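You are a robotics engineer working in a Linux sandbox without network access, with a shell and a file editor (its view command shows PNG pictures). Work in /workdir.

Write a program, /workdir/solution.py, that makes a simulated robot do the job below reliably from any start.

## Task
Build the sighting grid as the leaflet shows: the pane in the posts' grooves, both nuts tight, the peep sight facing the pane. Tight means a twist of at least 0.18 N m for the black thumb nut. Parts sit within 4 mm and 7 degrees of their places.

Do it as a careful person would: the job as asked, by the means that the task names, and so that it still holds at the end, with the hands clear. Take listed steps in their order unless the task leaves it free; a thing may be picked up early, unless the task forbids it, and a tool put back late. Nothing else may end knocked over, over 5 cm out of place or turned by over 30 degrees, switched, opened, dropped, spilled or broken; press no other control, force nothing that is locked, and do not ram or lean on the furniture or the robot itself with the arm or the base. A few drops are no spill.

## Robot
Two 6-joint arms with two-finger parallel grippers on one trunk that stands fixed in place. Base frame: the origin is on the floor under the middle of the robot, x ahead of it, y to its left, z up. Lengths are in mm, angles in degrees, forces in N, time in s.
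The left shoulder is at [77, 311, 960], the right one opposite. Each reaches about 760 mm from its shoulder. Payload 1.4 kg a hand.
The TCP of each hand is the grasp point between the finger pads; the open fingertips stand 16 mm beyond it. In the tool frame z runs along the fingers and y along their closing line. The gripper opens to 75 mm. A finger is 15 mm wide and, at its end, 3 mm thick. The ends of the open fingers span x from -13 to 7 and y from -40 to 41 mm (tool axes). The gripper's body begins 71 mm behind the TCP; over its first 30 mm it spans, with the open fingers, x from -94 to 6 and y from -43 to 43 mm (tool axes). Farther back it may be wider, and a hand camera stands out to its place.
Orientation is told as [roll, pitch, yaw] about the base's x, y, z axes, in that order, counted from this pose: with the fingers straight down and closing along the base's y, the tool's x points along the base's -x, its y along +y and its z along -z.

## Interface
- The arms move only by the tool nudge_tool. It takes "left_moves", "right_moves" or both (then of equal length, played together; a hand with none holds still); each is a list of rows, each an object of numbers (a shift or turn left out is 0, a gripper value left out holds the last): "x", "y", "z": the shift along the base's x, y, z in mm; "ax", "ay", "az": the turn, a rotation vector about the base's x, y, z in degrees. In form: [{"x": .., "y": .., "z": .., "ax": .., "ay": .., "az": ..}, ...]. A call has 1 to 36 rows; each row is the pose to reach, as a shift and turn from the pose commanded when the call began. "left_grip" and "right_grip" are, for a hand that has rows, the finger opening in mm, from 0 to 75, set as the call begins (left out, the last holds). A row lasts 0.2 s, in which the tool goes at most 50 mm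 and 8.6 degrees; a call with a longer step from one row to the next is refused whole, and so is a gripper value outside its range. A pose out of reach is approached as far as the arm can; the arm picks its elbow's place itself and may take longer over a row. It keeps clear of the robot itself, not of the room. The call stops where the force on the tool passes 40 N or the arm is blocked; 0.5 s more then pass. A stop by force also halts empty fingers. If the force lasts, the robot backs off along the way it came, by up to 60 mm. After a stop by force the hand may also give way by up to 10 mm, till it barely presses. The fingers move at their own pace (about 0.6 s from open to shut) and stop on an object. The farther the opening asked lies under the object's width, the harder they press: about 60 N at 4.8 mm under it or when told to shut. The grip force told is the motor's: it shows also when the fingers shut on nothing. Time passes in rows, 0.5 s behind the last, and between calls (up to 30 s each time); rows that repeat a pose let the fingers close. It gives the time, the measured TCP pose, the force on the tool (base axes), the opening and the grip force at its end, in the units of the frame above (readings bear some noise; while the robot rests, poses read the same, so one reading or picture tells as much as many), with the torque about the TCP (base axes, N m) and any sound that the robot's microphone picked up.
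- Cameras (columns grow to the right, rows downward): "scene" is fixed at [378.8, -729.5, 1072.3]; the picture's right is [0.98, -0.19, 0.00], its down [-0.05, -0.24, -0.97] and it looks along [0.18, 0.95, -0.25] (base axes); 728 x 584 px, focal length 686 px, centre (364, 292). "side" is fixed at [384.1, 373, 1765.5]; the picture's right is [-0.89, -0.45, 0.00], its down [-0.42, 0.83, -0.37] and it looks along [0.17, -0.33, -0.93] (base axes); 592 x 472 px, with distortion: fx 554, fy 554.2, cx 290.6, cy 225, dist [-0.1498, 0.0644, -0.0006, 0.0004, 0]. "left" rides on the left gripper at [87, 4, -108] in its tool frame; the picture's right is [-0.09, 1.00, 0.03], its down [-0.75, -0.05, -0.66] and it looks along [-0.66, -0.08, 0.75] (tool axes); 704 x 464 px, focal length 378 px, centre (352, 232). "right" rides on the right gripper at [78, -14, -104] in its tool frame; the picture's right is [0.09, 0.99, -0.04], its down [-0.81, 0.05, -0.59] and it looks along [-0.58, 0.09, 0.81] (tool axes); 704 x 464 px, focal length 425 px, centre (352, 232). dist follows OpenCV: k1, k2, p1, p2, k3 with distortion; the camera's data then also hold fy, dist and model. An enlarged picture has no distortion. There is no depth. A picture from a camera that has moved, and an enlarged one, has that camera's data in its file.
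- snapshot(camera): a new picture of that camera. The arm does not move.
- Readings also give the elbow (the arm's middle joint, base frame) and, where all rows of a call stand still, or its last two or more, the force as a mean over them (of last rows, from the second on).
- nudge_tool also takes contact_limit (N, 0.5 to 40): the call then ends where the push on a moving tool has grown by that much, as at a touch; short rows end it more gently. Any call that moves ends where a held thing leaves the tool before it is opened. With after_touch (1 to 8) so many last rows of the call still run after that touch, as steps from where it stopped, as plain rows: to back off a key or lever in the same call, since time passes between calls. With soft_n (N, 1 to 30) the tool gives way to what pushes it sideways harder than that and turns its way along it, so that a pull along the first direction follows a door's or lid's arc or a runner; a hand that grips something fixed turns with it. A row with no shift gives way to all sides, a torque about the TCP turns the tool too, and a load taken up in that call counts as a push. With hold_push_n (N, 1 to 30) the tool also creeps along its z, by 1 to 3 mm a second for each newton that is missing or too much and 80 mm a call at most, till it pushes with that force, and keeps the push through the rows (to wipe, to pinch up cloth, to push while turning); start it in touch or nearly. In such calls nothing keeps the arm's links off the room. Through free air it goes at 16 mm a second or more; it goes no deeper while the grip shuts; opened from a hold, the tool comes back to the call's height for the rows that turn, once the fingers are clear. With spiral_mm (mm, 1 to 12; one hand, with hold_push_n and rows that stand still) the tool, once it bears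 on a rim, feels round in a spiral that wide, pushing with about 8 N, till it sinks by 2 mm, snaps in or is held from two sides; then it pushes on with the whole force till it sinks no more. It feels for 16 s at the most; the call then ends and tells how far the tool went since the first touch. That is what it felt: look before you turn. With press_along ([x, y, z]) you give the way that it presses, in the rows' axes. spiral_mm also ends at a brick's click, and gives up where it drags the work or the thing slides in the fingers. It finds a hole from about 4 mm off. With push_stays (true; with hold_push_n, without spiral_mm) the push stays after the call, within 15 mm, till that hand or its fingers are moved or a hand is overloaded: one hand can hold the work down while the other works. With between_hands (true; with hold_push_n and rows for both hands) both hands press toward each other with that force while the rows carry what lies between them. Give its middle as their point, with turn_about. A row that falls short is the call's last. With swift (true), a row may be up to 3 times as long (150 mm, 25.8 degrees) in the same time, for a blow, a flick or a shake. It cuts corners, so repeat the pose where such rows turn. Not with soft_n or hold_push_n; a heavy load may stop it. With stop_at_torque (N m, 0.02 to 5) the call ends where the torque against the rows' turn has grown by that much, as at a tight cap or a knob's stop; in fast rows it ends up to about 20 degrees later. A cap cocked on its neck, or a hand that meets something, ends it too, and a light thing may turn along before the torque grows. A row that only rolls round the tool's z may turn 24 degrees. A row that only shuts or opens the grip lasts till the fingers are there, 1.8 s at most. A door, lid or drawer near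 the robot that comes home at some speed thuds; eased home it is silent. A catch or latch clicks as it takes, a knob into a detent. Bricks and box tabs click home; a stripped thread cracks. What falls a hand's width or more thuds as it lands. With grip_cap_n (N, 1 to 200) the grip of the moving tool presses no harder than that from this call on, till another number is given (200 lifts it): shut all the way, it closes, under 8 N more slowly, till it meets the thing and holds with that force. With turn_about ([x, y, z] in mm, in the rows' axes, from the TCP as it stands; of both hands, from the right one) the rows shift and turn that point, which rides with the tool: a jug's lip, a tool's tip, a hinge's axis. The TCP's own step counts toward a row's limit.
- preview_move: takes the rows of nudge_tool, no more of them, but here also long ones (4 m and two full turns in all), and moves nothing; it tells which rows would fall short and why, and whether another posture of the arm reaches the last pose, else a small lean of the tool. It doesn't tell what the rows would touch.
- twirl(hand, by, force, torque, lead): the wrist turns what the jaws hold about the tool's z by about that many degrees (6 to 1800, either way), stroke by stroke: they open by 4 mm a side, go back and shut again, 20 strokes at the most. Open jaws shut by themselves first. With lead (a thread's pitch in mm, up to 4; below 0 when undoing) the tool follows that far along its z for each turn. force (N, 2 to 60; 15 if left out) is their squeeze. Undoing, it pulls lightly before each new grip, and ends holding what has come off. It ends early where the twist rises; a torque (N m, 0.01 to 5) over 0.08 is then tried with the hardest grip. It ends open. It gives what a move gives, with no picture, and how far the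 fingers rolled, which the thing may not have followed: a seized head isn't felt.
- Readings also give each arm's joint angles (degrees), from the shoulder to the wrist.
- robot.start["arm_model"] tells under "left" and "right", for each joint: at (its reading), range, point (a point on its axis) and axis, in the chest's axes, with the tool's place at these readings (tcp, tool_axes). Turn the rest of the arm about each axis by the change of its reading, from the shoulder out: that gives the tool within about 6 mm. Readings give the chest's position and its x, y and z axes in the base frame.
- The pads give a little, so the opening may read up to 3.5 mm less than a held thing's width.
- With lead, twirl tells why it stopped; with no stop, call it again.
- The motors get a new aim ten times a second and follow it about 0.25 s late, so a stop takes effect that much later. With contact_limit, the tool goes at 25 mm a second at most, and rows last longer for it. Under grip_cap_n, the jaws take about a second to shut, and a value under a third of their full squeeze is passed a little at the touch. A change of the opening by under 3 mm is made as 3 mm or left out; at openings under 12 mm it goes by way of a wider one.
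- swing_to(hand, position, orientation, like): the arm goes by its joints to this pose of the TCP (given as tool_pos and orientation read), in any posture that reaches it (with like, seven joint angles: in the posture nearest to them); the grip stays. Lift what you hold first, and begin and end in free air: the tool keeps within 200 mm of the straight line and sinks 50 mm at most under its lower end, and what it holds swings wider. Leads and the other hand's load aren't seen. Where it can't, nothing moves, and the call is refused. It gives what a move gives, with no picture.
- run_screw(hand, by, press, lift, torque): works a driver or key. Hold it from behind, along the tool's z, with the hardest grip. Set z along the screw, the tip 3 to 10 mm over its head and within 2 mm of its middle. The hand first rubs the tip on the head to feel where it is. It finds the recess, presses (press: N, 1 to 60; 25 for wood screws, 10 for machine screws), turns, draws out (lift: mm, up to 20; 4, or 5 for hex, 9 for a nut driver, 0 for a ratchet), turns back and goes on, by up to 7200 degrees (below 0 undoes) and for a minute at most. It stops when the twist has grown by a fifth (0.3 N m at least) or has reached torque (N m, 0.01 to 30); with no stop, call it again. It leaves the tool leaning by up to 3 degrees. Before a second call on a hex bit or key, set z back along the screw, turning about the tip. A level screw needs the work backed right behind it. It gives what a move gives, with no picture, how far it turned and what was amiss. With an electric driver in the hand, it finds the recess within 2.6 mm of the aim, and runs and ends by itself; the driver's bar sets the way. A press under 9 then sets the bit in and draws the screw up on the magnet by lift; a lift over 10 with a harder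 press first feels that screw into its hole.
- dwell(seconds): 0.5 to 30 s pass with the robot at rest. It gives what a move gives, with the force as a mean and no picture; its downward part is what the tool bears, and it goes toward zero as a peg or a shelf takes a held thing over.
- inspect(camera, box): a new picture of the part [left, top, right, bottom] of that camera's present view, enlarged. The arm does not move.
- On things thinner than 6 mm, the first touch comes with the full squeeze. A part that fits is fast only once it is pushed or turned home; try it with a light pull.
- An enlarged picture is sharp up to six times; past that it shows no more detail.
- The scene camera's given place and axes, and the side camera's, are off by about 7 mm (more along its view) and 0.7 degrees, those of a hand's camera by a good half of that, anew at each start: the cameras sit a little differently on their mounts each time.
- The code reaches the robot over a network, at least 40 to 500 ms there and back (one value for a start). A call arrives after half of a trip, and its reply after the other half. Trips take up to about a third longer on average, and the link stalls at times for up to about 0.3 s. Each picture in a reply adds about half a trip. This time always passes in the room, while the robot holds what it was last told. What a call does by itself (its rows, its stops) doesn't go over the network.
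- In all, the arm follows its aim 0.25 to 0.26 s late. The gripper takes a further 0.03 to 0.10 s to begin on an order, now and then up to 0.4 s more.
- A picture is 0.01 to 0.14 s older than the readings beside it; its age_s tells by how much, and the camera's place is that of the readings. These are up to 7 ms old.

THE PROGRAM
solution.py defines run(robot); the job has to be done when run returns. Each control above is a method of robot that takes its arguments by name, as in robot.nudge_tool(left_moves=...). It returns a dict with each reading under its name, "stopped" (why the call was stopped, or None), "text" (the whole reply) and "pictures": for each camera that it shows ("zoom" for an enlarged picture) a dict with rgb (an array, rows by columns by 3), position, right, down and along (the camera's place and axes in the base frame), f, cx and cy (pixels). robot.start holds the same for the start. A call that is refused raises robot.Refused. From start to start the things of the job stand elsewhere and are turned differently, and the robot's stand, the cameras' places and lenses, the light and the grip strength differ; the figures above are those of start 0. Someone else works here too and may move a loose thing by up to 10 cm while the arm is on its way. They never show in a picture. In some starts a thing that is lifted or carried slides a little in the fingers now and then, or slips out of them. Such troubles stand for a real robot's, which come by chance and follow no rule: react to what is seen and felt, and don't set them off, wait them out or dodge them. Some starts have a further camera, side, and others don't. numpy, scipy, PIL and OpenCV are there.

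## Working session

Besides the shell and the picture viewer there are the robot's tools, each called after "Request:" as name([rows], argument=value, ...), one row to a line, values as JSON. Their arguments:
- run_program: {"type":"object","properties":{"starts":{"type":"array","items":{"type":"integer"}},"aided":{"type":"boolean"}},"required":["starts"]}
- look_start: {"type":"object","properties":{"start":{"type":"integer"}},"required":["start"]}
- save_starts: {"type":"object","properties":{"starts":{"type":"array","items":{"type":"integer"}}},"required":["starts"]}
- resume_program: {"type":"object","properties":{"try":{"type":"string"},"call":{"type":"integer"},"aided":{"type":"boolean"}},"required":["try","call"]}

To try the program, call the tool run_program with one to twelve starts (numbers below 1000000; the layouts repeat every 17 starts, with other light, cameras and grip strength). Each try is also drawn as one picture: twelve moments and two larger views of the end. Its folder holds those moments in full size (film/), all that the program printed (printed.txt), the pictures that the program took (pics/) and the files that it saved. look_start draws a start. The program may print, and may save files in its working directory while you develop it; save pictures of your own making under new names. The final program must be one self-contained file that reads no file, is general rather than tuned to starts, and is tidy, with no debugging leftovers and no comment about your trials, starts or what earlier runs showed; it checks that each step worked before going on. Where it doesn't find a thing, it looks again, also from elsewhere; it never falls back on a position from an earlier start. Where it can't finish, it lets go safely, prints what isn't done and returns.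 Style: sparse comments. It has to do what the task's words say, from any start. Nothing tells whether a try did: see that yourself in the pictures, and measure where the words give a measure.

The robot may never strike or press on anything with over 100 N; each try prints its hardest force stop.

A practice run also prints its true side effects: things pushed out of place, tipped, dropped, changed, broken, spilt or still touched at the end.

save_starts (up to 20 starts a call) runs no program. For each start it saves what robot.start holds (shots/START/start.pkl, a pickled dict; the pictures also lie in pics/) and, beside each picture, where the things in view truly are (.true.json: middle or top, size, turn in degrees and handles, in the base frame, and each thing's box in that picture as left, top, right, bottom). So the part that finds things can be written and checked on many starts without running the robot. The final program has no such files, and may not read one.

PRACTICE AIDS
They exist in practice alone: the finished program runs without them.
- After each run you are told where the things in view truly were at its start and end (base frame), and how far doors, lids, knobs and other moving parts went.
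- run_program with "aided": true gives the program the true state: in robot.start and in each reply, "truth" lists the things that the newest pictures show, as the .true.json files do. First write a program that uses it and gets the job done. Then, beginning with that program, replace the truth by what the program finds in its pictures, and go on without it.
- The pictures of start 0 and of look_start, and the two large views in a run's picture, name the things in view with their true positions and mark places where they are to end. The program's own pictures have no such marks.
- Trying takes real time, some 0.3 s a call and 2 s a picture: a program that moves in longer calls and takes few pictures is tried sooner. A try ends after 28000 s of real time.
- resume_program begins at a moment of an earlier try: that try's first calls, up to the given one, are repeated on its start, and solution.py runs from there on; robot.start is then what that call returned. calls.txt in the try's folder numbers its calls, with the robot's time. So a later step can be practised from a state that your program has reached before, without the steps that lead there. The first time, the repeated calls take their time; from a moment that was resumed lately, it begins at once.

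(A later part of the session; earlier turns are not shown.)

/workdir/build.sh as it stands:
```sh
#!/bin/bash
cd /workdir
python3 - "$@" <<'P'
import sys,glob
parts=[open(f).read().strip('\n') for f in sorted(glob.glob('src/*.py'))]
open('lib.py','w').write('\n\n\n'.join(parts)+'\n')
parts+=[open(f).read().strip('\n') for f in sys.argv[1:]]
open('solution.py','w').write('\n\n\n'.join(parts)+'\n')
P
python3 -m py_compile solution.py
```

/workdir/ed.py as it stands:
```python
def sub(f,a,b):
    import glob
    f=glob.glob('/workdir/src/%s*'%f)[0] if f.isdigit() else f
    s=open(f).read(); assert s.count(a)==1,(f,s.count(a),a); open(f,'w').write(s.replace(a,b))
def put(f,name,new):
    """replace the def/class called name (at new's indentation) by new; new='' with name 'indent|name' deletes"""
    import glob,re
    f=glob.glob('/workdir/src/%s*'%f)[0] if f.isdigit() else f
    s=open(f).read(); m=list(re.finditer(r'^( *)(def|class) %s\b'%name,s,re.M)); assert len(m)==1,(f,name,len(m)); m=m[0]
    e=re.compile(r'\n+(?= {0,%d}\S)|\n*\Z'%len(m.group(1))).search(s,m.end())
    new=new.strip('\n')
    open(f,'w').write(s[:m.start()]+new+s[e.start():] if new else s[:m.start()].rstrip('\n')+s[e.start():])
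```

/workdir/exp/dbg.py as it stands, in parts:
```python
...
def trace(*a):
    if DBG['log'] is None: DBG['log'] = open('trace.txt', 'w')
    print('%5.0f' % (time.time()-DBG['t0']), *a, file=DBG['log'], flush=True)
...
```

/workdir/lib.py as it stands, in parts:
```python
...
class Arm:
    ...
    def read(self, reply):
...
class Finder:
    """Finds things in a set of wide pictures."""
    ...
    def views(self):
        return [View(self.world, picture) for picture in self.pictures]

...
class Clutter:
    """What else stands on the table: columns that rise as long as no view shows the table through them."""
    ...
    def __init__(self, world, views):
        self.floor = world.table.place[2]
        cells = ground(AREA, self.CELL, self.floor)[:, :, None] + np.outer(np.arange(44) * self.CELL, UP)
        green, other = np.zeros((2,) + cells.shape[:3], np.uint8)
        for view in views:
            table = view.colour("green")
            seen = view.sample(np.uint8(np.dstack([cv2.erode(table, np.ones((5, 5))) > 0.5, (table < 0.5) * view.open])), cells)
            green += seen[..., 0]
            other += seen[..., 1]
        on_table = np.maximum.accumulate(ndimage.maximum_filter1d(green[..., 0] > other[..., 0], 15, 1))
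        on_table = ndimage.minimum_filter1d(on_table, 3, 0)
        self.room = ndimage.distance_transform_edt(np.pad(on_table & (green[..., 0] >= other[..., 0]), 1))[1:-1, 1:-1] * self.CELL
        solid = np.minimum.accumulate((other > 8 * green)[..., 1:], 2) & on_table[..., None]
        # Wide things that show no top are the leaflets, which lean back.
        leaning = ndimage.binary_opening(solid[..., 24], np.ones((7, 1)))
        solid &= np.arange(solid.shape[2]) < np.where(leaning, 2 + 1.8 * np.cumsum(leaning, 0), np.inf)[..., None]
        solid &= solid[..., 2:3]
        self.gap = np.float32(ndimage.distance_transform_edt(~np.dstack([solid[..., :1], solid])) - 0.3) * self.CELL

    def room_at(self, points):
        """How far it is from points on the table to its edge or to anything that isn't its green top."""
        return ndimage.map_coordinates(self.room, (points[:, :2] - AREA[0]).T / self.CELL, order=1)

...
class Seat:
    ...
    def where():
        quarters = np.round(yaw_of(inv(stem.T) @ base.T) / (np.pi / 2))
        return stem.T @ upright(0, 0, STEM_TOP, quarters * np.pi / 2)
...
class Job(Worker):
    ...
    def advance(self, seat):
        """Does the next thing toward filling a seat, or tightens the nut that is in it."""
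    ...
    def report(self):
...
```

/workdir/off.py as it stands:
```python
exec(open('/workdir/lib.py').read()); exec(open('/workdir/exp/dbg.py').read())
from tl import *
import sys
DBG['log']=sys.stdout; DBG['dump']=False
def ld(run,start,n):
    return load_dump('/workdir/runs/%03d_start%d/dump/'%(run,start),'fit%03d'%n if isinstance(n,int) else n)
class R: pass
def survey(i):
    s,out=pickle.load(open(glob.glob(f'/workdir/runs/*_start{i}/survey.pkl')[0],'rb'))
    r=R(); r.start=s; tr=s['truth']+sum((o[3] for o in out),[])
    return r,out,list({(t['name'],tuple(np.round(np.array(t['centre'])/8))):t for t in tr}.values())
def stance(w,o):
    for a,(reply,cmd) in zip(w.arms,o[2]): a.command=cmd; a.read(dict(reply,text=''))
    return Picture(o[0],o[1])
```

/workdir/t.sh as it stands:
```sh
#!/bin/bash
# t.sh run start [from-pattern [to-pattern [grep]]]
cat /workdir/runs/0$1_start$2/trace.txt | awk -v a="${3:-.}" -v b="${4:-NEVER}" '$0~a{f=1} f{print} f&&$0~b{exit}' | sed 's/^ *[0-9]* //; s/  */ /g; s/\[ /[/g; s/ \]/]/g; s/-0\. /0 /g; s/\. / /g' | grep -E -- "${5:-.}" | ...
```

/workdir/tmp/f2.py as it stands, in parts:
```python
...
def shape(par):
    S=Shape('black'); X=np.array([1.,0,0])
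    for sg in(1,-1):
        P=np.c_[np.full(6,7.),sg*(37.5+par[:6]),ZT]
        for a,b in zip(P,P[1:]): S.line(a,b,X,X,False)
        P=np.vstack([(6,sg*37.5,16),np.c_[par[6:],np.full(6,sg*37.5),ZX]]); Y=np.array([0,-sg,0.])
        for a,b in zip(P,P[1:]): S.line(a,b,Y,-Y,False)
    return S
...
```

Request:
run_program(starts=[0,51,3,12,1,2,6,14], aided=true)

```text
start 0: the program ran to its end; ended at 1489 s after 766 calls; force stops 0; side effects: none; picture: runs/038_start0/film.png
truly, at the start (base frame, mm): grid frame base middle [639.0, 56.0, 750.0], turned -96.0 degrees; grooved post middle [706.0, -121.0, 822.0], turned -169.0 degrees; grooved post middle [644.0, -119.0, 822.0], turned -94.0 degrees; grid pane middle [671.0, 230.0, 797.0], turned 169.0 degrees; top rail middle [470.0, 10.0, 747.0], turned -90.0 degrees; sight stem middle [590.0, 362.0, 766.0], turned -43.0 degrees; peep sight middle [464.0, 234.0, 761.0], turned 82.0 degrees; black thumb nut middle [519.0, -119.0, 747.0], turned -179.0 degrees; black thumb nut middle [438.0, -181.0, 747.0], turned 132.0 degrees; prism arm middle [476.0, -288.0, 754.0], turned -49.0 degrees; thick thumb middle [515.0, 445.0, 767.0], turned -78.0 degrees; post holder middle [644.0, -119.0, 750.0], turned 89.0 degrees; wooden palm middle [640.0, 457.0, 787.0], turned -147.0 degrees
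truly, at the end (base frame, mm): grid frame base middle [479.0, 21.0, 750.0], turned -90.0 degrees; grooved post middle [527.0, -53.0, 823.0], turned 88.0 degrees; grooved post middle [527.0, 95.0, 823.0], turned -91.0 degrees; grid pane middle [527.0, 22.0, 815.0], turned 90.0 degrees; top rail middle [527.0, 20.0, 879.0], turned -89.0 degrees; sight stem middle [427.0, 20.0, 772.0], turned -90.0 degrees; peep sight middle [428.0, 20.0, 809.0], turned 90.0 degrees; black thumb nut middle [527.0, 95.0, 894.0], turned 153.0 degrees; black thumb nut middle [527.0, -53.0, 894.0], turned 108.0 degrees; thick thumb middle [515.0, 445.0, 767.0], turned -78.0 degrees; prism arm middle [476.0, -288.0, 754.0], turned -49.0 degrees; wooden palm middle [640.0, 457.0, 787.0], turned -147.0 degrees; lucida board middle [614.0, -509.0, 767.0], turned -62.0 degrees
Setback: the nut is not where it was.
The sighting grid is built and both nuts are tight. clock 1488

start 51: the program ran to its end; ended at 646 s after 319 calls; force stops 0; side effects: none; picture: runs/038_start51/film.png
truly, at the start (base frame, mm): grid frame base middle [539.0, 59.0, 749.0], turned -96.0 degrees; grooved post middle [606.0, -118.0, 820.0], turned -169.0 degrees; grooved post middle [544.0, -116.0, 820.0], turned -94.0 degrees; grid pane middle [571.0, 233.0, 796.0], turned 169.0 degrees; top rail middle [371.0, 13.0, 745.0], turned -90.0 degrees; sight stem middle [490.0, 365.0, 764.0], turned -43.0 degrees; peep sight middle [364.0, 237.0, 760.0], turned 82.0 degrees; black thumb nut middle [419.0, -115.0, 746.0], turned -179.0 degrees; black thumb nut middle [338.0, -178.0, 746.0], turned 132.0 degrees; prism arm middle [376.0, -285.0, 752.0], turned -49.0 degrees; post holder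 middle [544.0, -116.0, 748.0], turned 89.0 degrees; brass column middle [591.0, -319.0, 815.0], turned -47.0 degrees; pane holder middle [571.0, 231.0, 750.0], turned 79.0 degrees; column holder middle [591.0, -319.0, 752.0], turned -47.0 degrees; thick thumb middle [415.0, 448.0, 766.0], turned -78.0 degrees
truly, at the end (base frame, mm): grid frame base middle [493.0, 83.0, 749.0], turned -76.0 degrees; grooved post middle [606.0, -118.0, 820.0], turned -169.0 degrees; grooved post middle [523.0, 166.0, 821.0], turned -78.0 degrees; grid pane middle [571.0, 233.0, 796.0], turned 169.0 degrees; top rail middle [371.0, 13.0, 745.0], turned -90.0 degrees; sight stem middle [490.0, 365.0, 764.0], turned -43.0 degrees; peep sight middle [364.0, 237.0, 760.0], turned 82.0 degrees; black thumb nut middle [419.0, -115.0, 746.0], turned -179.0 degrees; black thumb nut middle [338.0, -178.0, 746.0], turned 132.0 degrees; thick thumb middle [415.0, 448.0, 766.0], turned -78.0 degrees; prism arm middle [376.0, -285.0, 752.0], turned -49.0 degrees; wooden palm middle [540.0, 460.0, 785.0], turned -147.0 degrees; lucida board middle [514.0, -506.0, 766.0], turned -62.0 degrees; wrist stand middle [521.0, 572.0, 769.0], turned -48.0 degrees; brass column middle [591.0, -319.0, 815.0], turned -47.0 degrees; column holder middle [591.0, -319.0, 752.0], turned -47.0 degrees
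Setback: the part that goes in socket 2 is not found within reach.
Setback: the part that goes in socket 2 is not found within reach.
Setback: the part that goes in socket 2 is not found within reach.
Setback: the part that goes in socket 2 is not found within reach.
Setback: the part that goes in socket 2 is not found within reach.
Setback: the part that goes in socket 2 is not found within reach.
Setback: the part that goes in socket 2 is not found within reach.
Not done: putting the post in socket 2, and the steps after that. clock 646

start 3: the program ran to its end; ended at 1300 s after 591 calls; force stops 0; side effects: none; picture: runs/038_start3/film.png
truly, at the start (base frame, mm): grid frame base middle [370.0, 143.0, 757.0], turned -89.0 degrees; grooved post middle [469.0, -97.0, 828.0], turned -126.0 degrees; grooved post middle [419.0, -60.0, 828.0], turned 66.0 degrees; grid pane middle [330.0, 298.0, 804.0], turned 176.0 degrees; top rail middle [218.0, 142.0, 753.0], turned -85.0 degrees; sight stem middle [369.0, 355.0, 772.0], turned 40.0 degrees; peep sight middle [223.0, 341.0, 768.0], turned 115.0 degrees; black thumb nut middle [175.0, 119.0, 754.0], turned 167.0 degrees; black thumb nut middle [267.0, -72.0, 754.0], turned 112.0 degrees; brass column middle [409.0, -214.0, 823.0], turned -58.0 degrees; pane holder middle [330.0, 296.0, 758.0], turned 86.0 degrees; prism arm middle [233.0, -255.0, 760.0], turned -51.0 degrees; column holder middle [409.0, -214.0, 760.0], turned -58.0 degrees; lucida board middle [380.0, -442.0, 774.0], turned -68.0 degrees; wooden palm middle [402.0, 452.0, 793.0], turned -91.0 degrees; thick thumb middle [355.0, 527.0, 774.0], turned -102.0 degrees
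truly, at the end (base frame, mm): grid frame base middle [370.0, 143.0, 757.0], turned -89.0 degrees; grooved post middle [416.0, 218.0, 829.0], turned -92.0 degrees; grooved post middle [419.0, 70.0, 829.0], turned 92.0 degrees; grid pane middle [417.0, 144.0, 822.0], turned 91.0 degrees; top rail middle [418.0, 145.0, 885.0], turned -89.0 degrees; sight stem middle [369.0, 355.0, 772.0], turned 40.0 degrees; peep sight middle [223.0, 341.0, 768.0], turned 115.0 degrees; black thumb nut middle [164.0, 132.0, 754.0], turned 159.0 degrees; black thumb nut middle [416.0, 218.0, 901.0], turned 147.0 degrees; wooden palm middle [402.0, 452.0, 793.0], turned -91.0 degrees; thick thumb middle [355.0, 527.0, 774.0], turned -102.0 degrees; lucida board middle [380.0, -442.0, 774.0], turned -68.0 degrees; pane holder middle [330.0, 296.0, 758.0], turned 86.0 degrees; prism arm middle [233.0, -255.0, 760.0], turned -51.0 degrees; brass column middle [409.0, -214.0, 823.0], turned -58.0 degrees; column holder middle [409.0, -214.0, 760.0], turned -58.0 degrees
Setback: the fingers missed the nut.
Setback: the part that goes on stud 2 is not found within reach.
Setback: the part that goes on stud 2 is not found within reach.
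Setback: the part that goes on stud 2 is not found within reach.
Setback: the part that goes on stud 2 is not found within reach.
Setback: the part that goes on stud 2 is not found within reach.
Setback: the part that goes on stud 2 is not found within reach.
Not done: putting the nut on stud 2, and the steps after that. clock 1299

start 12: the program ran to its end; ended at 684 s after 402 calls; force stops 0; side effects: none; picture: runs/038_start12/film.png
truly, at the start (base frame, mm): grid frame base middle [403.0, -57.0, 761.0], turned -91.0 degrees; grooved post middle [343.0, -262.0, 832.0], turned -66.0 degrees; grooved post middle [404.0, -249.0, 832.0], turned -175.0 degrees; grid pane middle [363.0, 111.0, 808.0], turned -15.0 degrees; top rail middle [520.0, -83.0, 757.0], turned -95.0 degrees; sight stem middle [295.0, 41.0, 776.0], turned -37.0 degrees; peep sight middle [305.0, 244.0, 772.0], turned -150.0 degrees; black thumb nut middle [226.0, -166.0, 758.0], turned -51.0 degrees; black thumb nut middle [271.0, -81.0, 758.0], turned 158.0 degrees; pane holder middle [364.0, 113.0, 762.0], turned -105.0 degrees; post holder middle [404.0, -249.0, 760.0], turned -78.0 degrees; thick thumb middle [348.0, 296.0, 778.0], turned -77.0 degrees; wooden palm middle [446.0, 261.0, 797.0], turned -79.0 degrees; brass column middle [465.0, -357.0, 827.0], turned -36.0 degrees; prism arm middle [268.0, -410.0, 764.0], turned -116.0 degrees; column holder middle [465.0, -357.0, 764.0], turned -36.0 degrees
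truly, at the end (base frame, mm): grid frame base middle [403.0, -57.0, 761.0], turned -91.0 degrees; grooved post middle [452.0, 17.0, 833.0], turned -91.0 degrees; grooved post middle [450.0, -131.0, 833.0], turned 90.0 degrees; grid pane middle [451.0, -57.0, 826.0], turned -91.0 degrees; top rail middle [520.0, -83.0, 757.0], turned -95.0 degrees; sight stem middle [295.0, 41.0, 776.0], turned -37.0 degrees; peep sight middle [305.0, 244.0, 772.0], turned -150.0 degrees; black thumb nut middle [226.0, -166.0, 758.0], turned -51.0 degrees; black thumb nut middle [271.0, -81.0, 758.0], turned 158.0 degrees; prism arm middle [268.0, -410.0, 764.0], turned -116.0 degrees; wrist stand middle [359.0, 513.0, 781.0], turned -48.0 degrees; thick thumb middle [348.0, 296.0, 778.0], turned -77.0 degrees; brass column middle [465.0, -357.0, 827.0], turned -36.0 degrees; lucida board middle [374.0, -627.0, 778.0], turned -88.0 degrees; wooden palm middle [446.0, 261.0, 797.0], turned -79.0 degrees; column holder middle [465.0, -357.0, 764.0], turned -36.0 degrees
Setback: the part that goes on the posts is not found within reach.
Setback: the part that goes on the posts is not found within reach.
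Setback: the part that goes on the posts is not found within reach.
Setback: the part that goes on the posts is not found within reach.
Setback: the part that goes on the posts is not found within reach.
Setback: the part that goes on the posts is not found within reach.
Setback: the part that goes on the posts is not found within reach.
Not done: putting the rail on the posts, and the steps after that. clock 683

start 1: the program ran to its end; ended at 1143 s after 686 calls; force stops 0; side effects: none; picture: runs/038_start1/film.png
truly, at the start (base frame, mm): grid frame base middle [432.0, 0.0, 746.0], turned -97.0 degrees; grooved post middle [365.0, 156.0, 818.0], turned 165.0 degrees; grooved post middle [427.0, 152.0, 818.0], turned 9.0 degrees; grid pane middle [448.0, -192.0, 793.0], turned -16.0 degrees; top rail middle [263.0, -72.0, 743.0], turned -90.0 degrees; sight stem middle [257.0, 134.0, 762.0], turned 79.0 degrees; peep sight middle [230.0, 59.0, 757.0], turned -57.0 degrees; black thumb nut middle [342.0, -300.0, 743.0], turned 54.0 degrees; black thumb nut middle [228.0, -233.0, 743.0], turned -17.0 degrees; post holder middle [427.0, 152.0, 746.0], turned -93.0 degrees; pane holder middle [448.0, -190.0, 747.0], turned -106.0 degrees; wooden palm middle [454.0, 304.0, 783.0], turned -126.0 degrees; thick thumb middle [280.0, 362.0, 763.0], turned -73.0 degrees; brass column middle [451.0, -377.0, 812.0], turned -85.0 degrees; prism arm middle [257.0, -380.0, 750.0], turned -130.0 degrees; column holder middle [451.0, -377.0, 749.0], turned -85.0 degrees
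truly, at the end (base frame, mm): grid frame base middle [430.0, 1.0, 746.0], turned -98.0 degrees; grooved post middle [489.0, 67.0, 819.0], turned -100.0 degrees; grooved post middle [467.0, -79.0, 819.0], turned 79.0 degrees; grid pane middle [478.0, -7.0, 811.0], turned 82.0 degrees; top rail middle [479.0, -6.0, 875.0], turned -98.0 degrees; sight stem middle [379.0, 9.0, 768.0], turned 171.0 degrees; peep sight middle [379.0, 9.0, 805.0], turned -100.0 degrees; black thumb nut middle [467.0, -79.0, 890.0], turned 75.0 degrees; black thumb nut middle [489.0, 67.0, 890.0], turned 42.0 degrees; thick thumb middle [280.0, 362.0, 763.0], turned -73.0 degrees; prism arm middle [257.0, -380.0, 750.0], turned -130.0 degrees; brass column middle [451.0, -377.0, 812.0], turned -85.0 degrees; wrist stand middle [328.0, 510.0, 766.0], turned -78.0 degrees; column holder middle [451.0, -377.0, 749.0], turned -85.0 degrees; lucida board middle [406.0, -591.0, 763.0], turned -96.0 degrees; wooden palm middle [454.0, 304.0, 783.0], turned -126.0 degrees
The sighting grid is built and both nuts are tight. clock 1143

start 2: the program ran to its end; ended at 1251 s after 625 calls; force stops 0; side effects: none; picture: runs/038_start2/film.png
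truly, at the start (base frame, mm): grid frame base middle [411.0, 34.0, 753.0], turned -90.0 degrees; grooved post middle [462.0, -119.0, 825.0], turned -168.0 degrees; grooved post middle [405.0, -144.0, 825.0], turned -66.0 degrees; grid pane middle [473.0, 188.0, 800.0], turned 169.0 degrees; top rail middle [239.0, 134.0, 750.0], turned -82.0 degrees; sight stem middle [457.0, 285.0, 769.0], turned 122.0 degrees; peep sight middle [227.0, 264.0, 764.0], turned -80.0 degrees; black thumb nut middle [242.0, -100.0, 750.0], turned 42.0 degrees; black thumb nut middle [229.0, -42.0, 750.0], turned -146.0 degrees; pane holder middle [473.0, 186.0, 754.0], turned 79.0 degrees; post holder middle [405.0, -144.0, 753.0], turned 114.0 degrees; thick thumb middle [375.0, 384.0, 770.0], turned -134.0 degrees; wooden palm middle [420.0, 417.0, 790.0], turned -69.0 degrees; brass column middle [423.0, -297.0, 819.0], turned -39.0 degrees; column holder middle [423.0, -297.0, 756.0], turned -39.0 degrees; prism arm middle [261.0, -343.0, 757.0], turned -78.0 degrees
truly, at the end (base frame, mm): grid frame base middle [411.0, 34.0, 753.0], turned -90.0 degrees; grooved post middle [459.0, 108.0, 826.0], turned -93.0 degrees; grooved post middle [459.0, -40.0, 826.0], turned 87.0 degrees; grid pane middle [459.0, 34.0, 818.0], turned 90.0 degrees; top rail middle [460.0, 35.0, 882.0], turned -90.0 degrees; sight stem middle [359.0, 34.0, 775.0], turned -1.0 degrees; peep sight middle [359.0, 34.0, 812.0], turned -90.0 degrees; black thumb nut middle [459.0, 108.0, 897.0], turned 130.0 degrees; black thumb nut middle [459.0, -40.0, 897.0], turned 120.0 degrees; thick thumb middle [375.0, 384.0, 770.0], turned -134.0 degrees; wooden palm middle [420.0, 417.0, 790.0], turned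 -69.0 degrees; prism arm middle [261.0, -343.0, 757.0], turned -78.0 degrees; lucida board middle [341.0, -533.0, 770.0], turned -68.0 degrees; brass column middle [423.0, -297.0, 819.0], turned -39.0 degrees; wrist stand middle [386.0, 599.0, 773.0], turned -97.0 degrees; column holder middle [423.0, -297.0, 756.0], turned -39.0 degrees
Setback: the post isn't seen in the fingers.
The sighting grid is built and both nuts are tight. clock 1250

start 6: the program ran to its end; ended at 1693 s after 758 calls; force stops 0; side effects: none; picture: runs/038_start6/film.png
truly, at the start (base frame, mm): grid frame base middle [551.0, 4.0, 753.0], turned -106.0 degrees; grooved post middle [429.0, -218.0, 824.0], turned 168.0 degrees; grooved post middle [485.0, -243.0, 824.0], turned 66.0 degrees; grid pane middle [535.0, 181.0, 800.0], turned -5.0 degrees; top rail middle [424.0, -57.0, 749.0], turned -101.0 degrees; sight stem middle [327.0, 117.0, 768.0], turned 70.0 degrees; peep sight middle [508.0, 260.0, 763.0], turned -132.0 degrees; black thumb nut middle [316.0, -94.0, 750.0], turned 119.0 degrees; black thumb nut middle [314.0, -235.0, 750.0], turned 85.0 degrees; post holder middle [485.0, -243.0, 752.0], turned -114.0 degrees; prism arm middle [348.0, -376.0, 756.0], turned -76.0 degrees; pane holder middle [535.0, 183.0, 754.0], turned -95.0 degrees; thick thumb middle [449.0, 408.0, 770.0], turned -36.0 degrees; brass column middle [547.0, -405.0, 819.0], turned -108.0 degrees; column holder middle [547.0, -405.0, 756.0], turned -108.0 degrees; wooden palm middle [583.0, 389.0, 789.0], turned -80.0 degrees
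truly, at the end (base frame, mm): grid frame base middle [550.0, 2.0, 753.0], turned -108.0 degrees; grooved post middle [618.0, 57.0, 825.0], turned -110.0 degrees; grooved post middle [572.0, -83.0, 825.0], turned 69.0 degrees; grid pane middle [595.0, -13.0, 818.0], turned 72.0 degrees; top rail middle [596.0, -14.0, 881.0], turned -108.0 degrees; sight stem middle [500.0, 18.0, 774.0], turned 71.0 degrees; peep sight middle [500.0, 19.0, 811.0], turned -109.0 degrees; black thumb nut middle [572.0, -83.0, 897.0], turned 47.0 degrees; black thumb nut middle [618.0, 57.0, 897.0], turned 98.0 degrees; prism arm middle [348.0, -376.0, 756.0], turned -76.0 degrees; thick thumb middle [449.0, 408.0, 770.0], turned -36.0 degrees; brass column middle [547.0, -405.0, 819.0], turned -108.0 degrees; lucida board middle [461.0, -578.0, 770.0], turned -51.0 degrees; column holder middle [547.0, -405.0, 756.0], turned -108.0 degrees; post holder middle [480.0, -237.0, 752.0], turned -114.0 degrees; wooden palm middle [583.0, 389.0, 789.0], turned -80.0 degrees
Setback: the nut is not where it was.
The sighting grid is built and both nuts are tight. clock 1692

start 14: the program ran to its end; ended at 1585 s after 1049 calls; force stops 0; side effects: none; picture: runs/038_start14/film.png
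truly, at the start (base frame, mm): grid frame base middle [455.0, -41.0, 755.0], turned -84.0 degrees; grooved post middle [350.0, 101.0, 827.0], turned 101.0 degrees; grooved post middle [412.0, 104.0, 827.0], turned 82.0 degrees; grid pane middle [446.0, -245.0, 802.0], turned 9.0 degrees; top rail middle [296.0, -78.0, 752.0], turned -81.0 degrees; sight stem middle [461.0, 185.0, 771.0], turned -16.0 degrees; peep sight middle [465.0, 231.0, 766.0], turned 114.0 degrees; black thumb nut middle [282.0, 99.0, 752.0], turned 172.0 degrees; black thumb nut middle [276.0, -204.0, 752.0], turned -13.0 degrees; wrist stand middle [377.0, 534.0, 775.0], turned -125.0 degrees; pane holder middle [445.0, -244.0, 756.0], turned -81.0 degrees; wooden palm middle [437.0, 343.0, 792.0], turned -95.0 degrees; thick thumb middle [355.0, 274.0, 772.0], turned -110.0 degrees; long finger joint middle [408.0, 646.0, 780.0], turned -98.0 degrees; brass column middle [432.0, -375.0, 821.0], turned -115.0 degrees; column holder middle [432.0, -375.0, 758.0], turned -115.0 degrees
truly, at the end (base frame, mm): grid frame base middle [454.0, -41.0, 755.0], turned -86.0 degrees; grooved post middle [498.0, 36.0, 828.0], turned -89.0 degrees; grooved post middle [507.0, -112.0, 828.0], turned 91.0 degrees; grid pane middle [502.0, -38.0, 820.0], turned 94.0 degrees; top rail middle [502.0, -39.0, 884.0], turned -86.0 degrees; sight stem middle [402.0, -44.0, 777.0], turned -89.0 degrees; peep sight middle [402.0, -44.0, 814.0], turned 91.0 degrees; black thumb nut middle [507.0, -112.0, 899.0], turned 65.0 degrees; black thumb nut middle [498.0, 36.0, 899.0], turned -8.0 degrees; brass column middle [432.0, -375.0, 821.0], turned -115.0 degrees; prism arm middle [312.0, -448.0, 759.0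], turned -48.0 degrees; wrist stand middle [377.0, 534.0, 775.0], turned -125.0 degrees; column holder middle [432.0, -375.0, 758.0], turned -115.0 degrees; wooden palm middle [437.0, 343.0, 792.0], turned -95.0 degrees; thick thumb middle [355.0, 274.0, 772.0], turned -110.0 degrees; lucida board middle [426.0, -615.0, 772.0], turned -61.0 degrees
Setback: the nut is not where it was.
The sighting grid is built and both nuts are tight. clock 1584
```

```bash
cd /workdir; export OMP_NUM_THREADS=1 OPENBLAS_NUM_THREADS=1
./t.sh 38 51 . NEVER '=====|TOWED|SURVEY|STEP|RESULT' | head -14; ./t.sh 38 0 . NEVER '=====|TOWED'; ./t.sh 38 12 . NEVER '=====|SURVEY|STEP' | head; (cat tmp/p4.py; echo "
w,J=ld(38,51,'step3')
for t in w.things:
    if t.shape is POST and t.seat.hosts[0] is J.holder: why(w,t,lift=32); p=t
for k in range(4): why(w,p,post_socket(J.base,1,k).where(),26)
print(len(Choice(w,p).spots(POST.rests)))
w,J=ld(38,12,'step1')
t=[t for t in w.things if t.shape is RAIL][0]; why(w,t,lift=16); print(Choice(w,t).taking.min(1))
")|python3 -
```

```text
SURVEY [] base 6/0 0 1 1 2 2 1 2 2 2 2 2
STEP 1 clock 54.7
===== tow left [-74 40.93 33.26] [-69.66 38.62 0.] [543.83 63.7 739.11] -95.76955125170952 [491.13 93.23 739.11] -82.71155072000242
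TOWED [496.36 87.26 737.98] -76.27776560161072
STEP 2 clock 118.8
===== post in socket 1 left 0.5 tilt 65 clock 118.8
RESULT post [0.94 0.27 0.83 0.2 0.16 -0.05] [0.77 0.7]
STEP 3 clock 185.4
SURVEY [] base 5/0 0 2 2 2 1 2 3 2 4 4 3
STEP 4 clock 247.5
SURVEY [] base 5/0 0 1 2 2 1 2 3 2 4 4 3
STEP 5 clock 311.1
SURVEY [] base 5/0 0 1 2 2 1 2 2 2 3 4 3
STEP 6 clock 374.9
===== rail on the table right 1.3 tilt 35 clock 53.8
===== tow left [-1.83 -58.83 33.26] [-165.43 -45.18 0.] [639.74 60.37 735.62] -95.74826820608554 [474.82 23.28 735.62] -87.85271481129848
TOWED [480.41 23.74 736.21] -89.58103250048805
===== post in socket 1 right 0.7 tilt 64 clock 158.6
===== post turned wrongly in socket 2 right 3.5 tilt 70 clock 220.5
===== post in socket 2 right 0.6 tilt 50 clock 278.8
===== pane in the grooves left 1.9 tilt 59 clock 339.2
===== rail on the posts right 2.3 tilt 50 clock 424.8
===== nut on stud 1 left 0.7 tilt 49 clock 496.9
===== nut on stud 1 right 0.9 tilt 49 clock 572.0
===== screw left tilt 45 arc 135 clock 614.4
===== nut on stud 2 right 0.7 tilt 39 clock 920.7
===== screw right tilt 40 arc 125 clock 981.2
===== stem in the base left 0.5 tilt 40 clock 1294.5
===== peep sight on the stem left 1.2 tilt 30 clock 1357.0
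SURVEY [] base 5/0 0 0 2 2 2 1 1 0 2 1 2
STEP 1 clock 51.7
===== post in socket 1 right 0.3 tilt 44 clock 51.7
STEP 2 clock 132.7
===== post in socket 2 right 0.3 tilt 29 clock 132.7
STEP 3 clock 182.0
===== pane in the grooves left 0.7 tilt 45 clock 182.0
STEP 4 clock 245.1
SURVEY [] base 6/0 0 1 2 1 1 2 1 0 2 1 2
STEP 5 clock 305.1
post [ 610. -112.  743.] left reach 6 box,floor,clutter,trunk,own (array([ 14.1,  36.2,  48. , 366.9,  12. ]), 'tilt 74 az -78') (array([ 14.1,  36.2,  48. , 366.9,  12. ]), 'tilt 74 az -78')
post [ 610. -112.  743.] right reach 19 box,floor,clutter,trunk,own (array([ 55.6, 104. ,  48. , 292.2,  12. ]), 'tilt 30 az 11') (array([ 55.7, 104.1,  48. , 282.7,  12. ]), 'tilt 35 az 11')
post [560.  28. 744.] left reach 33 box,floor,clutter,trunk,own (array([ 33. ,  49.7,  48. , 199.7,  12. ]), 'tilt 70 az 13') (array([ 46.5,  62.9,  48. , 198.2,  12. ]), 'tilt 65 az 13')
post [560.  28. 744.] right reach 17 box,floor,clutter,trunk,own (array([ 51. , 104.7,  48. , 237.2,  12. ]), 'tilt 35 az 13') (array([ 51.1, 104.7,  48. , 228.7,  12. ]), 'tilt 40 az 13')
post [560.  28. 744.] left reach 33 box,floor,clutter,trunk,own (array([ 33. ,  49.7,  48. , 199.7,  12. ]), 'tilt 70 az 13') (array([ 46.5,  62.9,  48. , 198.2,  12. ]), 'tilt 65 az 13')
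post [560.  28. 744.] right reach 17 box,floor,clutter,trunk,own (array([ 51. , 104.7,  48. , 237.2,  12. ]), 'tilt 35 az 13') (array([ 51.1, 104.7,  48. , 228.7,  12. ]), 'tilt 40 az 13')
post [560.  28. 744.] left reach 33 box,floor,clutter,trunk,own (array([ 33. ,  49.7,  48. , 199.7,  12. ]), 'tilt 70 az 13') (array([ 46.5,  62.9,  48. , 198.2,  12. ]), 'tilt 65 az 13')
post [560.  28. 744.] right reach 17 box,floor,clutter,trunk,own (array([ 51. , 104.7,  48. , 237.2,  12. ]), 'tilt 35 az 13') (array([ 51.1, 104.7,  48. , 228.7,  12. ]), 'tilt 40 az 13')
post [560.  28. 744.] left reach 33 box,floor,clutter,trunk,own (array([ 45.4, 104.7,  48. , 222.7,  12. ]), 'tilt 35 az 13') (array([ 45.7, 104.7,  48. , 213.8,  12. ]), 'tilt 40 az 13')
post [560.  28. 744.] right reach 17 box,floor,clutter,trunk,own (array([ 51. , 104.7,  48. , 237.2,  12. ]), 'tilt 35 az 13') (array([ 51.1, 104.7,  48. , 228.7,  12. ]), 'tilt 40 az 13')
20
rail [516. -79. 747.] left reach 49 box,floor,clutter,trunk,own (array([ 14.6,   2.7, -17.4, 294.9,  11. ]), 'tilt 39 az -94') (array([ 17.2,   2.6, -18.7, 295. ,  11. ]), 'tilt 29 az -94')
rail [516. -79. 747.] right reach 111 box,floor,clutter,trunk,own (array([ 15.2,   2.6, -15.8, 295.9,  11. ]), 'tilt 25 az 85') (array([ 10.7,   2.2, -17.1, 293.6,  11. ]), 'tilt 5 az 85')
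[inf inf]
```

```bash
cd /workdir; export OMP_NUM_THREADS=1 OPENBLAS_NUM_THREADS=1; ls runs/038_start12/film runs/038_start12/pics | head -30 | tr '\n' ' '; (cat tmp/p4.py; echo "
ims=[]
for st in ('step1','step5','step7'):
    w,J=ld(38,12,st)
    H=(w.clutter.gap<0).sum(2)*8
    print(st,[int(x) for x in H[46:66,int((-83+620)/8)]],150+46*8,'|',[int(x) for x in H[46:66,int((-150+620)/8)]])
    im=cv2.applyColorMap(np.uint8(np.clip(H,0,255)),cv2.COLORMAP_JET)
    im=cv2.resize(im,None,fx=4,fy=4,interpolation=0)
    for t in w.things:
        for p in apply(t.T,t.shape.sketch): cv2.circle(im,(int((p[1]+620)/8*4+2),int((p[0]-150)/8*4+2)),1,(255,255,255),-1)
    cv2.imwrite('tmp/c_%s.png'%st,im[::-1,::-1])
fs=sorted(glob.glob('runs/038_start12/pics/*.png'))
mont(['tmp/c_step1.png','tmp/c_step5.png',[f for f in fs if 'scene' in f][-1],[f for f in fs if 'right' in f][-4]],'tmp/a.png',2,640)
")|python3 -
```

```text
runs/038_start12/film: 00_0s.png 01_24s.png 02_52s.png 03_122s.png 04_159s.png 05_198s.png 06_256s.png 07_312s.png 08_383s.png 09_495s.png 10_566s.png 11_684s.png  runs/038_start12/pics: 000_left.json 000_left.png 000_right.json 000_right.png 000_scene.json 000_scene.png 000_side.json 000_side.png 004_scene.json 004_scene.png 005_side.json 005_side.png 007_left.json 007_left.png 010_left.json step1 [0, 0, 0, 0, 40, 56, 72, 88, 96, 112, 128, 144, 160, 168, 184, 200, 216, 232, 240, 256] 518 | [0, 0, 64, 88, 40, 56, 72, 88, 96, 112, 128, 144, 160, 168, 184, 200, 216, 232, 240, 256]
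step5 [0, 0, 0, 0, 0, 40, 56, 72, 88, 96, 112, 128, 144, 160, 168, 184, 200, 216, 232, 240] 518 | [0, 0, 0, 96, 40, 56, 72, 88, 96, 112, 128, 144, 160, 168, 184, 200, 216, 232, 240, 256]
step7 [0, 0, 0, 0, 0, 40, 56, 72, 88, 96, 112, 128, 144, 160, 168, 184, 200, 216, 232, 240] 518 | [0, 0, 0, 96, 40, 56, 72, 88, 96, 112, 128, 144, 160, 168, 184, 200, 216, 232, 240, 256]
```

View /workdir/tmp/a.png

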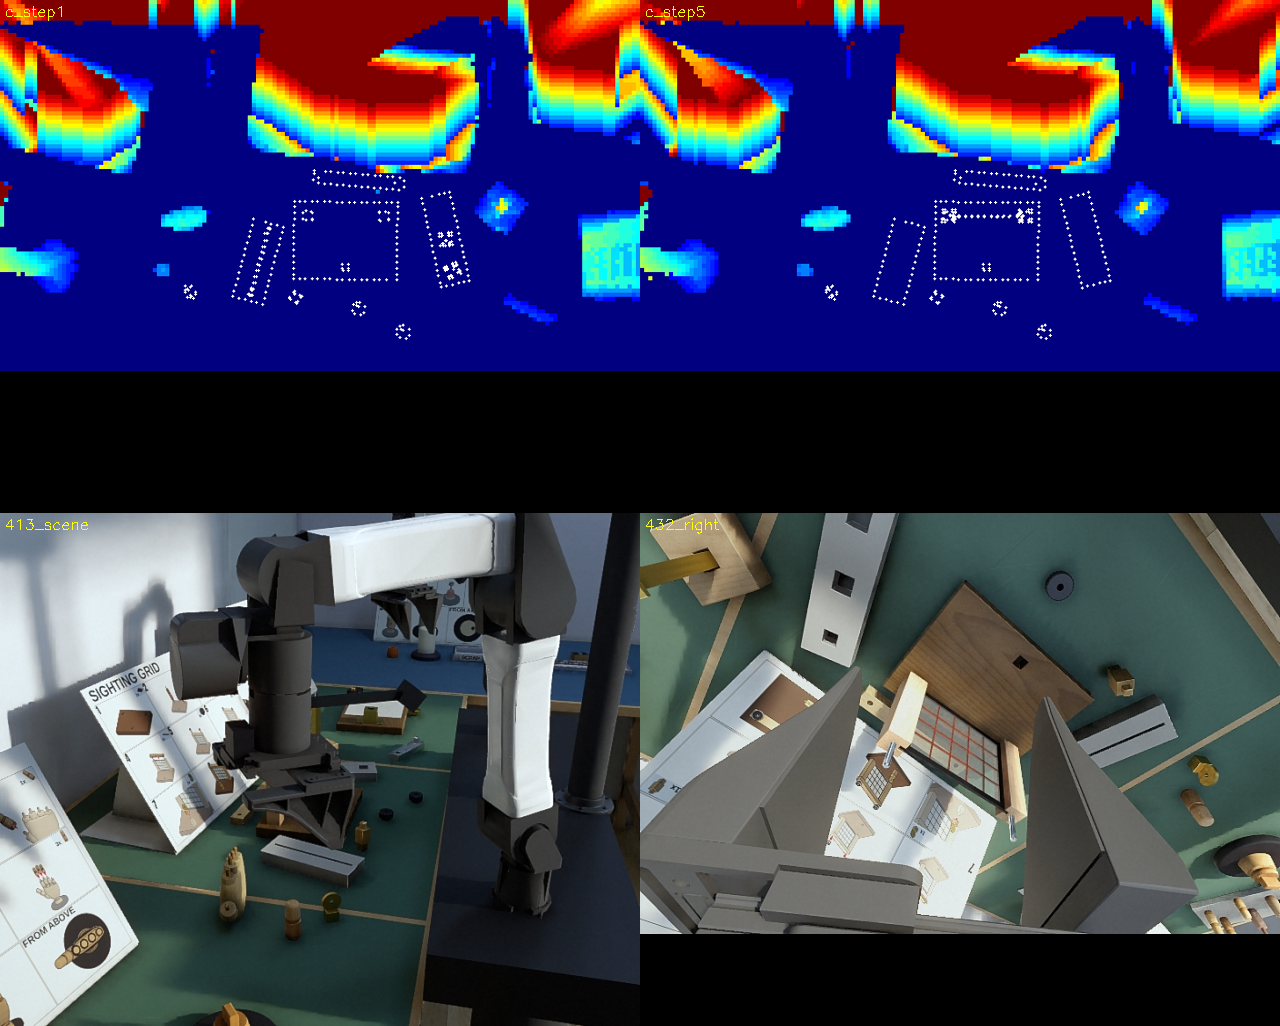

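```bash
cd /workdir; ./t.sh 38 3 'nut on stud 2' 'SURVEY' | grep -v -E 'fit [0-9]+ all|confirm|guess'; ./t.sh 38 2 'STEP 1' 'SETBACK' | tail -12
```

```text
===== nut on stud 2 right 6.8 tilt -34 clock 695.0
TEXT ["right hand out of reach, approached as far as the arm can: row 31 (row 31: the arm would meet the robot's body; short by 3.0 mm and 0.0 degrees
ANCHOR None ["right hand out of reach, approached as far as the arm can: row 31 (row 31: the arm would meet the robot's body; short by 3.0 mm and 0.0 
 fit 210 inger ri:91/0.49 ri:97/0.50 [0 0 0.1 0 0 -0.]
 fit 211 nut ri:42/0.50 [0 0 0 0 0 0.]
 fit 212 nut ri:56/0.38 [0 0 0 0 0 0.1]
TEXT ["right hand out of reach, approached as far as the arm can: row 1 (row 1: the arm would meet the robot's body; short by 10.0 mm and 1.0 degrees)
ANCHOR None ["right hand out of reach, approached as far as the arm can: row 1 (row 1: the arm would meet the robot's body; short by 10.0 mm and 1.0 d
TEXT ["right hand out of reach, approached as far as the arm can: row 1 (row 1: the arm would meet the robot's body; short by 19.0 mm and 2.0 degrees)
ANCHOR None ["right hand out of reach, approached as far as the arm can: row 1 (row 1: the arm would meet the robot's body; short by 19.0 mm and 2.0 d
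TEXT ["right hand out of reach, approached as far as the arm can: row 1 (row 1: the arm would meet the robot's body; short by 21.0 mm and 3.0 degrees)
ANCHOR None ["right hand out of reach, approached as far as the arm can: row 1 (row 1: the arm would meet the robot's body; short by 21.0 mm and 3.0 d
at grasp [-1.82 -2.13 2.41 0.37 0.02 0.37]
opening 0.0 34.4
SETBACK the fingers missed the nut
FREE 1 clock 739.1
 fit 228 nut sc:43/0.11 si:39/0.05 le:41/0.03 le:52/0.05 le:47/0.03 le:45/0.16 ri:56/0.06 ri:51/0.16 ri:51/0.07 [0 0 0 0 0 0.]
 fit 229 nut sc:45/0.45 si:14/0.16 le:42/0.52 le:48/0.41 le:24/0.32 ri:44/0.49 ri:12/0.36 ri:51/0.50 [1.4 0.4 0 0 0 -6.7]
 fit 230 nut sc:38/0.22 si:12/0.34 le:66/0.41 le:56/0.17 le:36/0.14 ri:56/0.11 ri:19/0.13 ri:52/0.09 [-2.4 -2.4 0 0 0 2.5]
 fit 231 nut sc:42/0.09 si:16/0.11 le:51/0.09 le:50/0.18 le:21/0.07 ri:47/0.08 ri:45/0.30 [2.1 2.3 0 0 0 6.9]
 fit 232 nut sc:42/0.09 si:19/0.44 le:47/0.10 le:53/0.05 le:13/0.15 ri:53/0.03 ri:12/0.09 ri:48/0.09 [2.1 -1 0 0 0 -4.1]
 fit 233 nut sc:52/0.30 si:11/0.14 le:52/0.12 le:55/0.26 ri:55/0.19 ri:15/0.06 ri:56/0.32 [2 -3.8 0 0 0 -16.3]
 fit 234 nut sc:42/0.39 le:44/0.11 le:56/0.13 le:20/0.06 ri:53/0.09 ri:10/0.17 ri:53/0.38 [-1.3 -6.7 0 0 0 -6.7]
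SURVEY [] base 4/0 0 1 1 1 1 3 1 1 1 1 1
 fit 79 inger le:77/0.51 le:78/0.58 [0 0.1 0.1 0 -0.1 -0.1]
 fit 80 post le:117/0.45 [0 0 0 0 0 0.]
 fit 81 post le:146/0.69 [0 0 -0.1 0 0 -0.]
at grasp [-0.41 -0.35 0.22 -0.16 0.41 -0.12]
opening 23.4 34.2
 fit 82 post le:130/0.02 sc:167/0.07 si:72/0.00 [-0.4 -0.4 0 0 0 -0.]
 load 0.5 0.04
 fit 83 post le:128/0.02 sc:180/0.00 si:73/0.00 [0 0 0 0 0 0.]
 load 4 -0.05
 fit 84 post le:137/0.01 sc:190/0.00 si:69/0.00 [0 0 0 0 0 0.]
 load 9 -0.05
SETBACK the post isn't seen in the fingers
```

```bash
cd /workdir; export OMP_NUM_THREADS=1 OPENBLAS_NUM_THREADS=1; cat tmp/p6.py; (cat tmp/p4.py; echo "
w,J=ld(38,12,'step7'); v=w.views['scene']; C=w.cameras['scene'].T; k=v.size[0]/640; print(v.size)
def ray(u,vv): return C[:3,:3]@np.r_[(np.array([u,vv])*k-v.centre)/v.f,1]
r=ray(178,853-513); foot=C[:3,3]+r*(w.table.place[2]-C[2,3])/r[2]; print(foot)
for yaw in (-4,-8,-12):
    n=rot(2,yaw*DEG)[:,1]; r=ray(80,688-513); top=C[:3,3]+r*((foot-C[:3,3])@n)/(r@n); d=top-foot; print(top,d[2]/norm(d[:2]))
")|python3 -
```

```text
import re
def resurvey(run,st,n,log=False):
    w,J=ld(run,st,'free%d'%n); L=open('runs/%03d_start%d/trace.txt'%(run,st)).read().split('FREE %d '%n)[1].split('SURVEY')[0]
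    for k in re.findall(r' fit (\d+) ',L):
        w2,pics,_=ld(run,st,int(k))
        if len(pics)>5: break
    if not hasattr(w.belief,'prior'): w.belief.prior=Job(survey(1)[0]).world.belief.prior
    for a,b in zip(w.arms,w2.arms): a.stance=b.stance
    J.tour=lambda v:pics
    DBG['log']=sys.stdout if log else open('tmp/log.txt','w'); J.survey(); DBG['log']=open('/dev/null','w')
    print(run,st,n,' '.join('%s %.2f'%(t.name[:2],w.agreement(pics,t)) for t in w.things),len(w.things),[t.seat.name for t in J.parts if t.seat])
    return J
[728 584]
[584.15 123.72 746.07]
[ 732.42  113.35 1015.61] 1.8133688463329733
[ 739.67  101.86 1011.69] 1.6913143485760624
[ 747.82   88.93 1007.28] 1.561019937323216
```

```bash
cd /workdir; export OMP_NUM_THREADS=1 OPENBLAS_NUM_THREADS=1; python3 - <<'E'
from ed import *
sub('65','''        # Wide things that show no top are the leaflets, which lean back.
        leaning = ndimage.binary_opening(solid[..., 24], np.ones((7, 1)))
        solid &= np.arange(solid.shape[2]) < np.where(leaning, 2 + 1.8 * np.cumsum(leaning, 0), np.inf)[..., None]
        solid &= solid[..., 2:3]
''','''        solid &= solid[..., 2:3]
        # Wide things that show no top are the leaflets, which lean back.
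        leaning = ndimage.binary_opening(solid[..., 24], np.ones((7, 1)))
        leaning = ndimage.binary_dilation(leaning, np.ones((3, 1)), 6, solid[..., 0])
        solid &= np.arange(solid.shape[2]) < np.where(leaning, 1.75 * np.cumsum(leaning, 0) - 2, np.inf)[..., None]
''')
E
./build.sh exp/dbg.py; cat > tmp/p10.py <<'E'
import re
def reclutter(run,st,step):
    w,J=ld(run,st,'step%d'%step); L=open('runs/%03d_start%d/trace.txt'%(run,st)).read().split('STEP %d '%step)[0]
    for k in re.findall(r' fit (\d+) ',L)[::-1]:
        w2,pics,_=ld(run,st,int(k))
        if len(pics)>8: break
    w.clutter=Clutter(w,Finder(w,pics).views()); return w,J
E
(cat tmp/p4.py tmp/p10.py; echo "
for st in (1,5,7):
    w,J=reclutter(38,12,st)
    H=(w.clutter.gap<0).sum(2)*8-8
    print(st,[int(x) for x in H[46:60,int((-83+620)/8)]],150+46*8,'|',[int(x) for x in H[46:60,int((-150+620)/8)]],'|',[int(x) for x in H[52:66,int((100+620)/8)]])
    w.forget(*[t for t in w.things if t.shape in (POST,PANE)])
    t=[t for t in w.things if t.shape is RAIL][0]; why(w,t,lift=16); print(Choice(w,t).taking.min(1))
")|python3 -
```

```text
1 [-8, -8, -8, -8, -8, 16, 32, 40, 56, 72, 88, 96, 112, 128] 518 | [-8, -8, -8, 16, 32, 40, 56, 72, 88, 96, 112, 128, 144, 152] | [-8, 56, -8, 16, 32, 40, 56, 72, 88, 96, 112, 128, 144, 152]
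rail [516. -79. 747.] left reach 49 box,floor,clutter,trunk,own (array([ 15.1,   2.7,   6.5, 297.6,  11. ]), 'tilt 44 az -94') (array([ 13.8,   2.7,   7.2, 295.7,  11. ]), 'tilt 44 az -94')
rail [516. -79. 747.] right reach 111 box,floor,clutter,trunk,own (array([ 12.3,   2.7,   8.7, 294.8,   4.8]), 'tilt 45 az 85') (array([ 13.4,   2.7,  12.5, 295.4,  11. ]), 'tilt 40 az 85')
[1.01 0.62]
5 [-8, -8, -8, -8, -8, -8, 16, 32, 40, 56, 72, 88, 96, 112] 518 | [-8, -8, -8, -8, 16, 32, 40, 56, 72, 88, 96, 112, 128, 144] | [-8, 56, -8, 16, 32, 40, 56, 72, 88, 96, 112, 128, 144, 152]
rail [516. -82. 746.] left reach 50 box,floor,clutter,trunk,own (array([ 15.2,   2.8,   7.1, 296.7,  11. ]), 'tilt 44 az -94') (array([ 13.9,   2.8,   7.6, 295.1,  11. ]), 'tilt 44 az -94')
rail [516. -82. 746.] right reach 111 box,floor,clutter,trunk,own (array([ 12.5,   2.8,  16. , 295.2,   4.6]), 'tilt 45 az 85') (array([ 11.3,   2.8,  13.4, 293.4,   5.1]), 'tilt 45 az 85')
[0.98 0.61]
7 [-8, -8, -8, -8, -8, -8, 16, 32, 40, 56, 72, 88, 96, 112] 518 | [-8, -8, -8, -8, 16, 32, 40, 56, 72, 88, 96, 112, 128, 144] | [-8, 64, -8, 16, 32, 40, 56, 72, 88, 96, 112, 128, 144, 152]
rail [517. -82. 745.] left reach 51 box,floor,clutter,trunk,own (array([ 15.2,   2.5,   6.1, 296.4,  11. ]), 'tilt 44 az -94') (array([ 13.9,   2.5,   6.7, 294.8,  11. ]), 'tilt 44 az -94')
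rail [517. -82. 745.] right reach 111 box,floor,clutter,trunk,own (array([ 12.4,   2.5,  15.4, 295.8,   5.2]), 'tilt 45 az 85') (array([ 11.2,   2.5,  12.8, 294.1,   5.4]), 'tilt 45 az 85')
[1.03 0.64]
```

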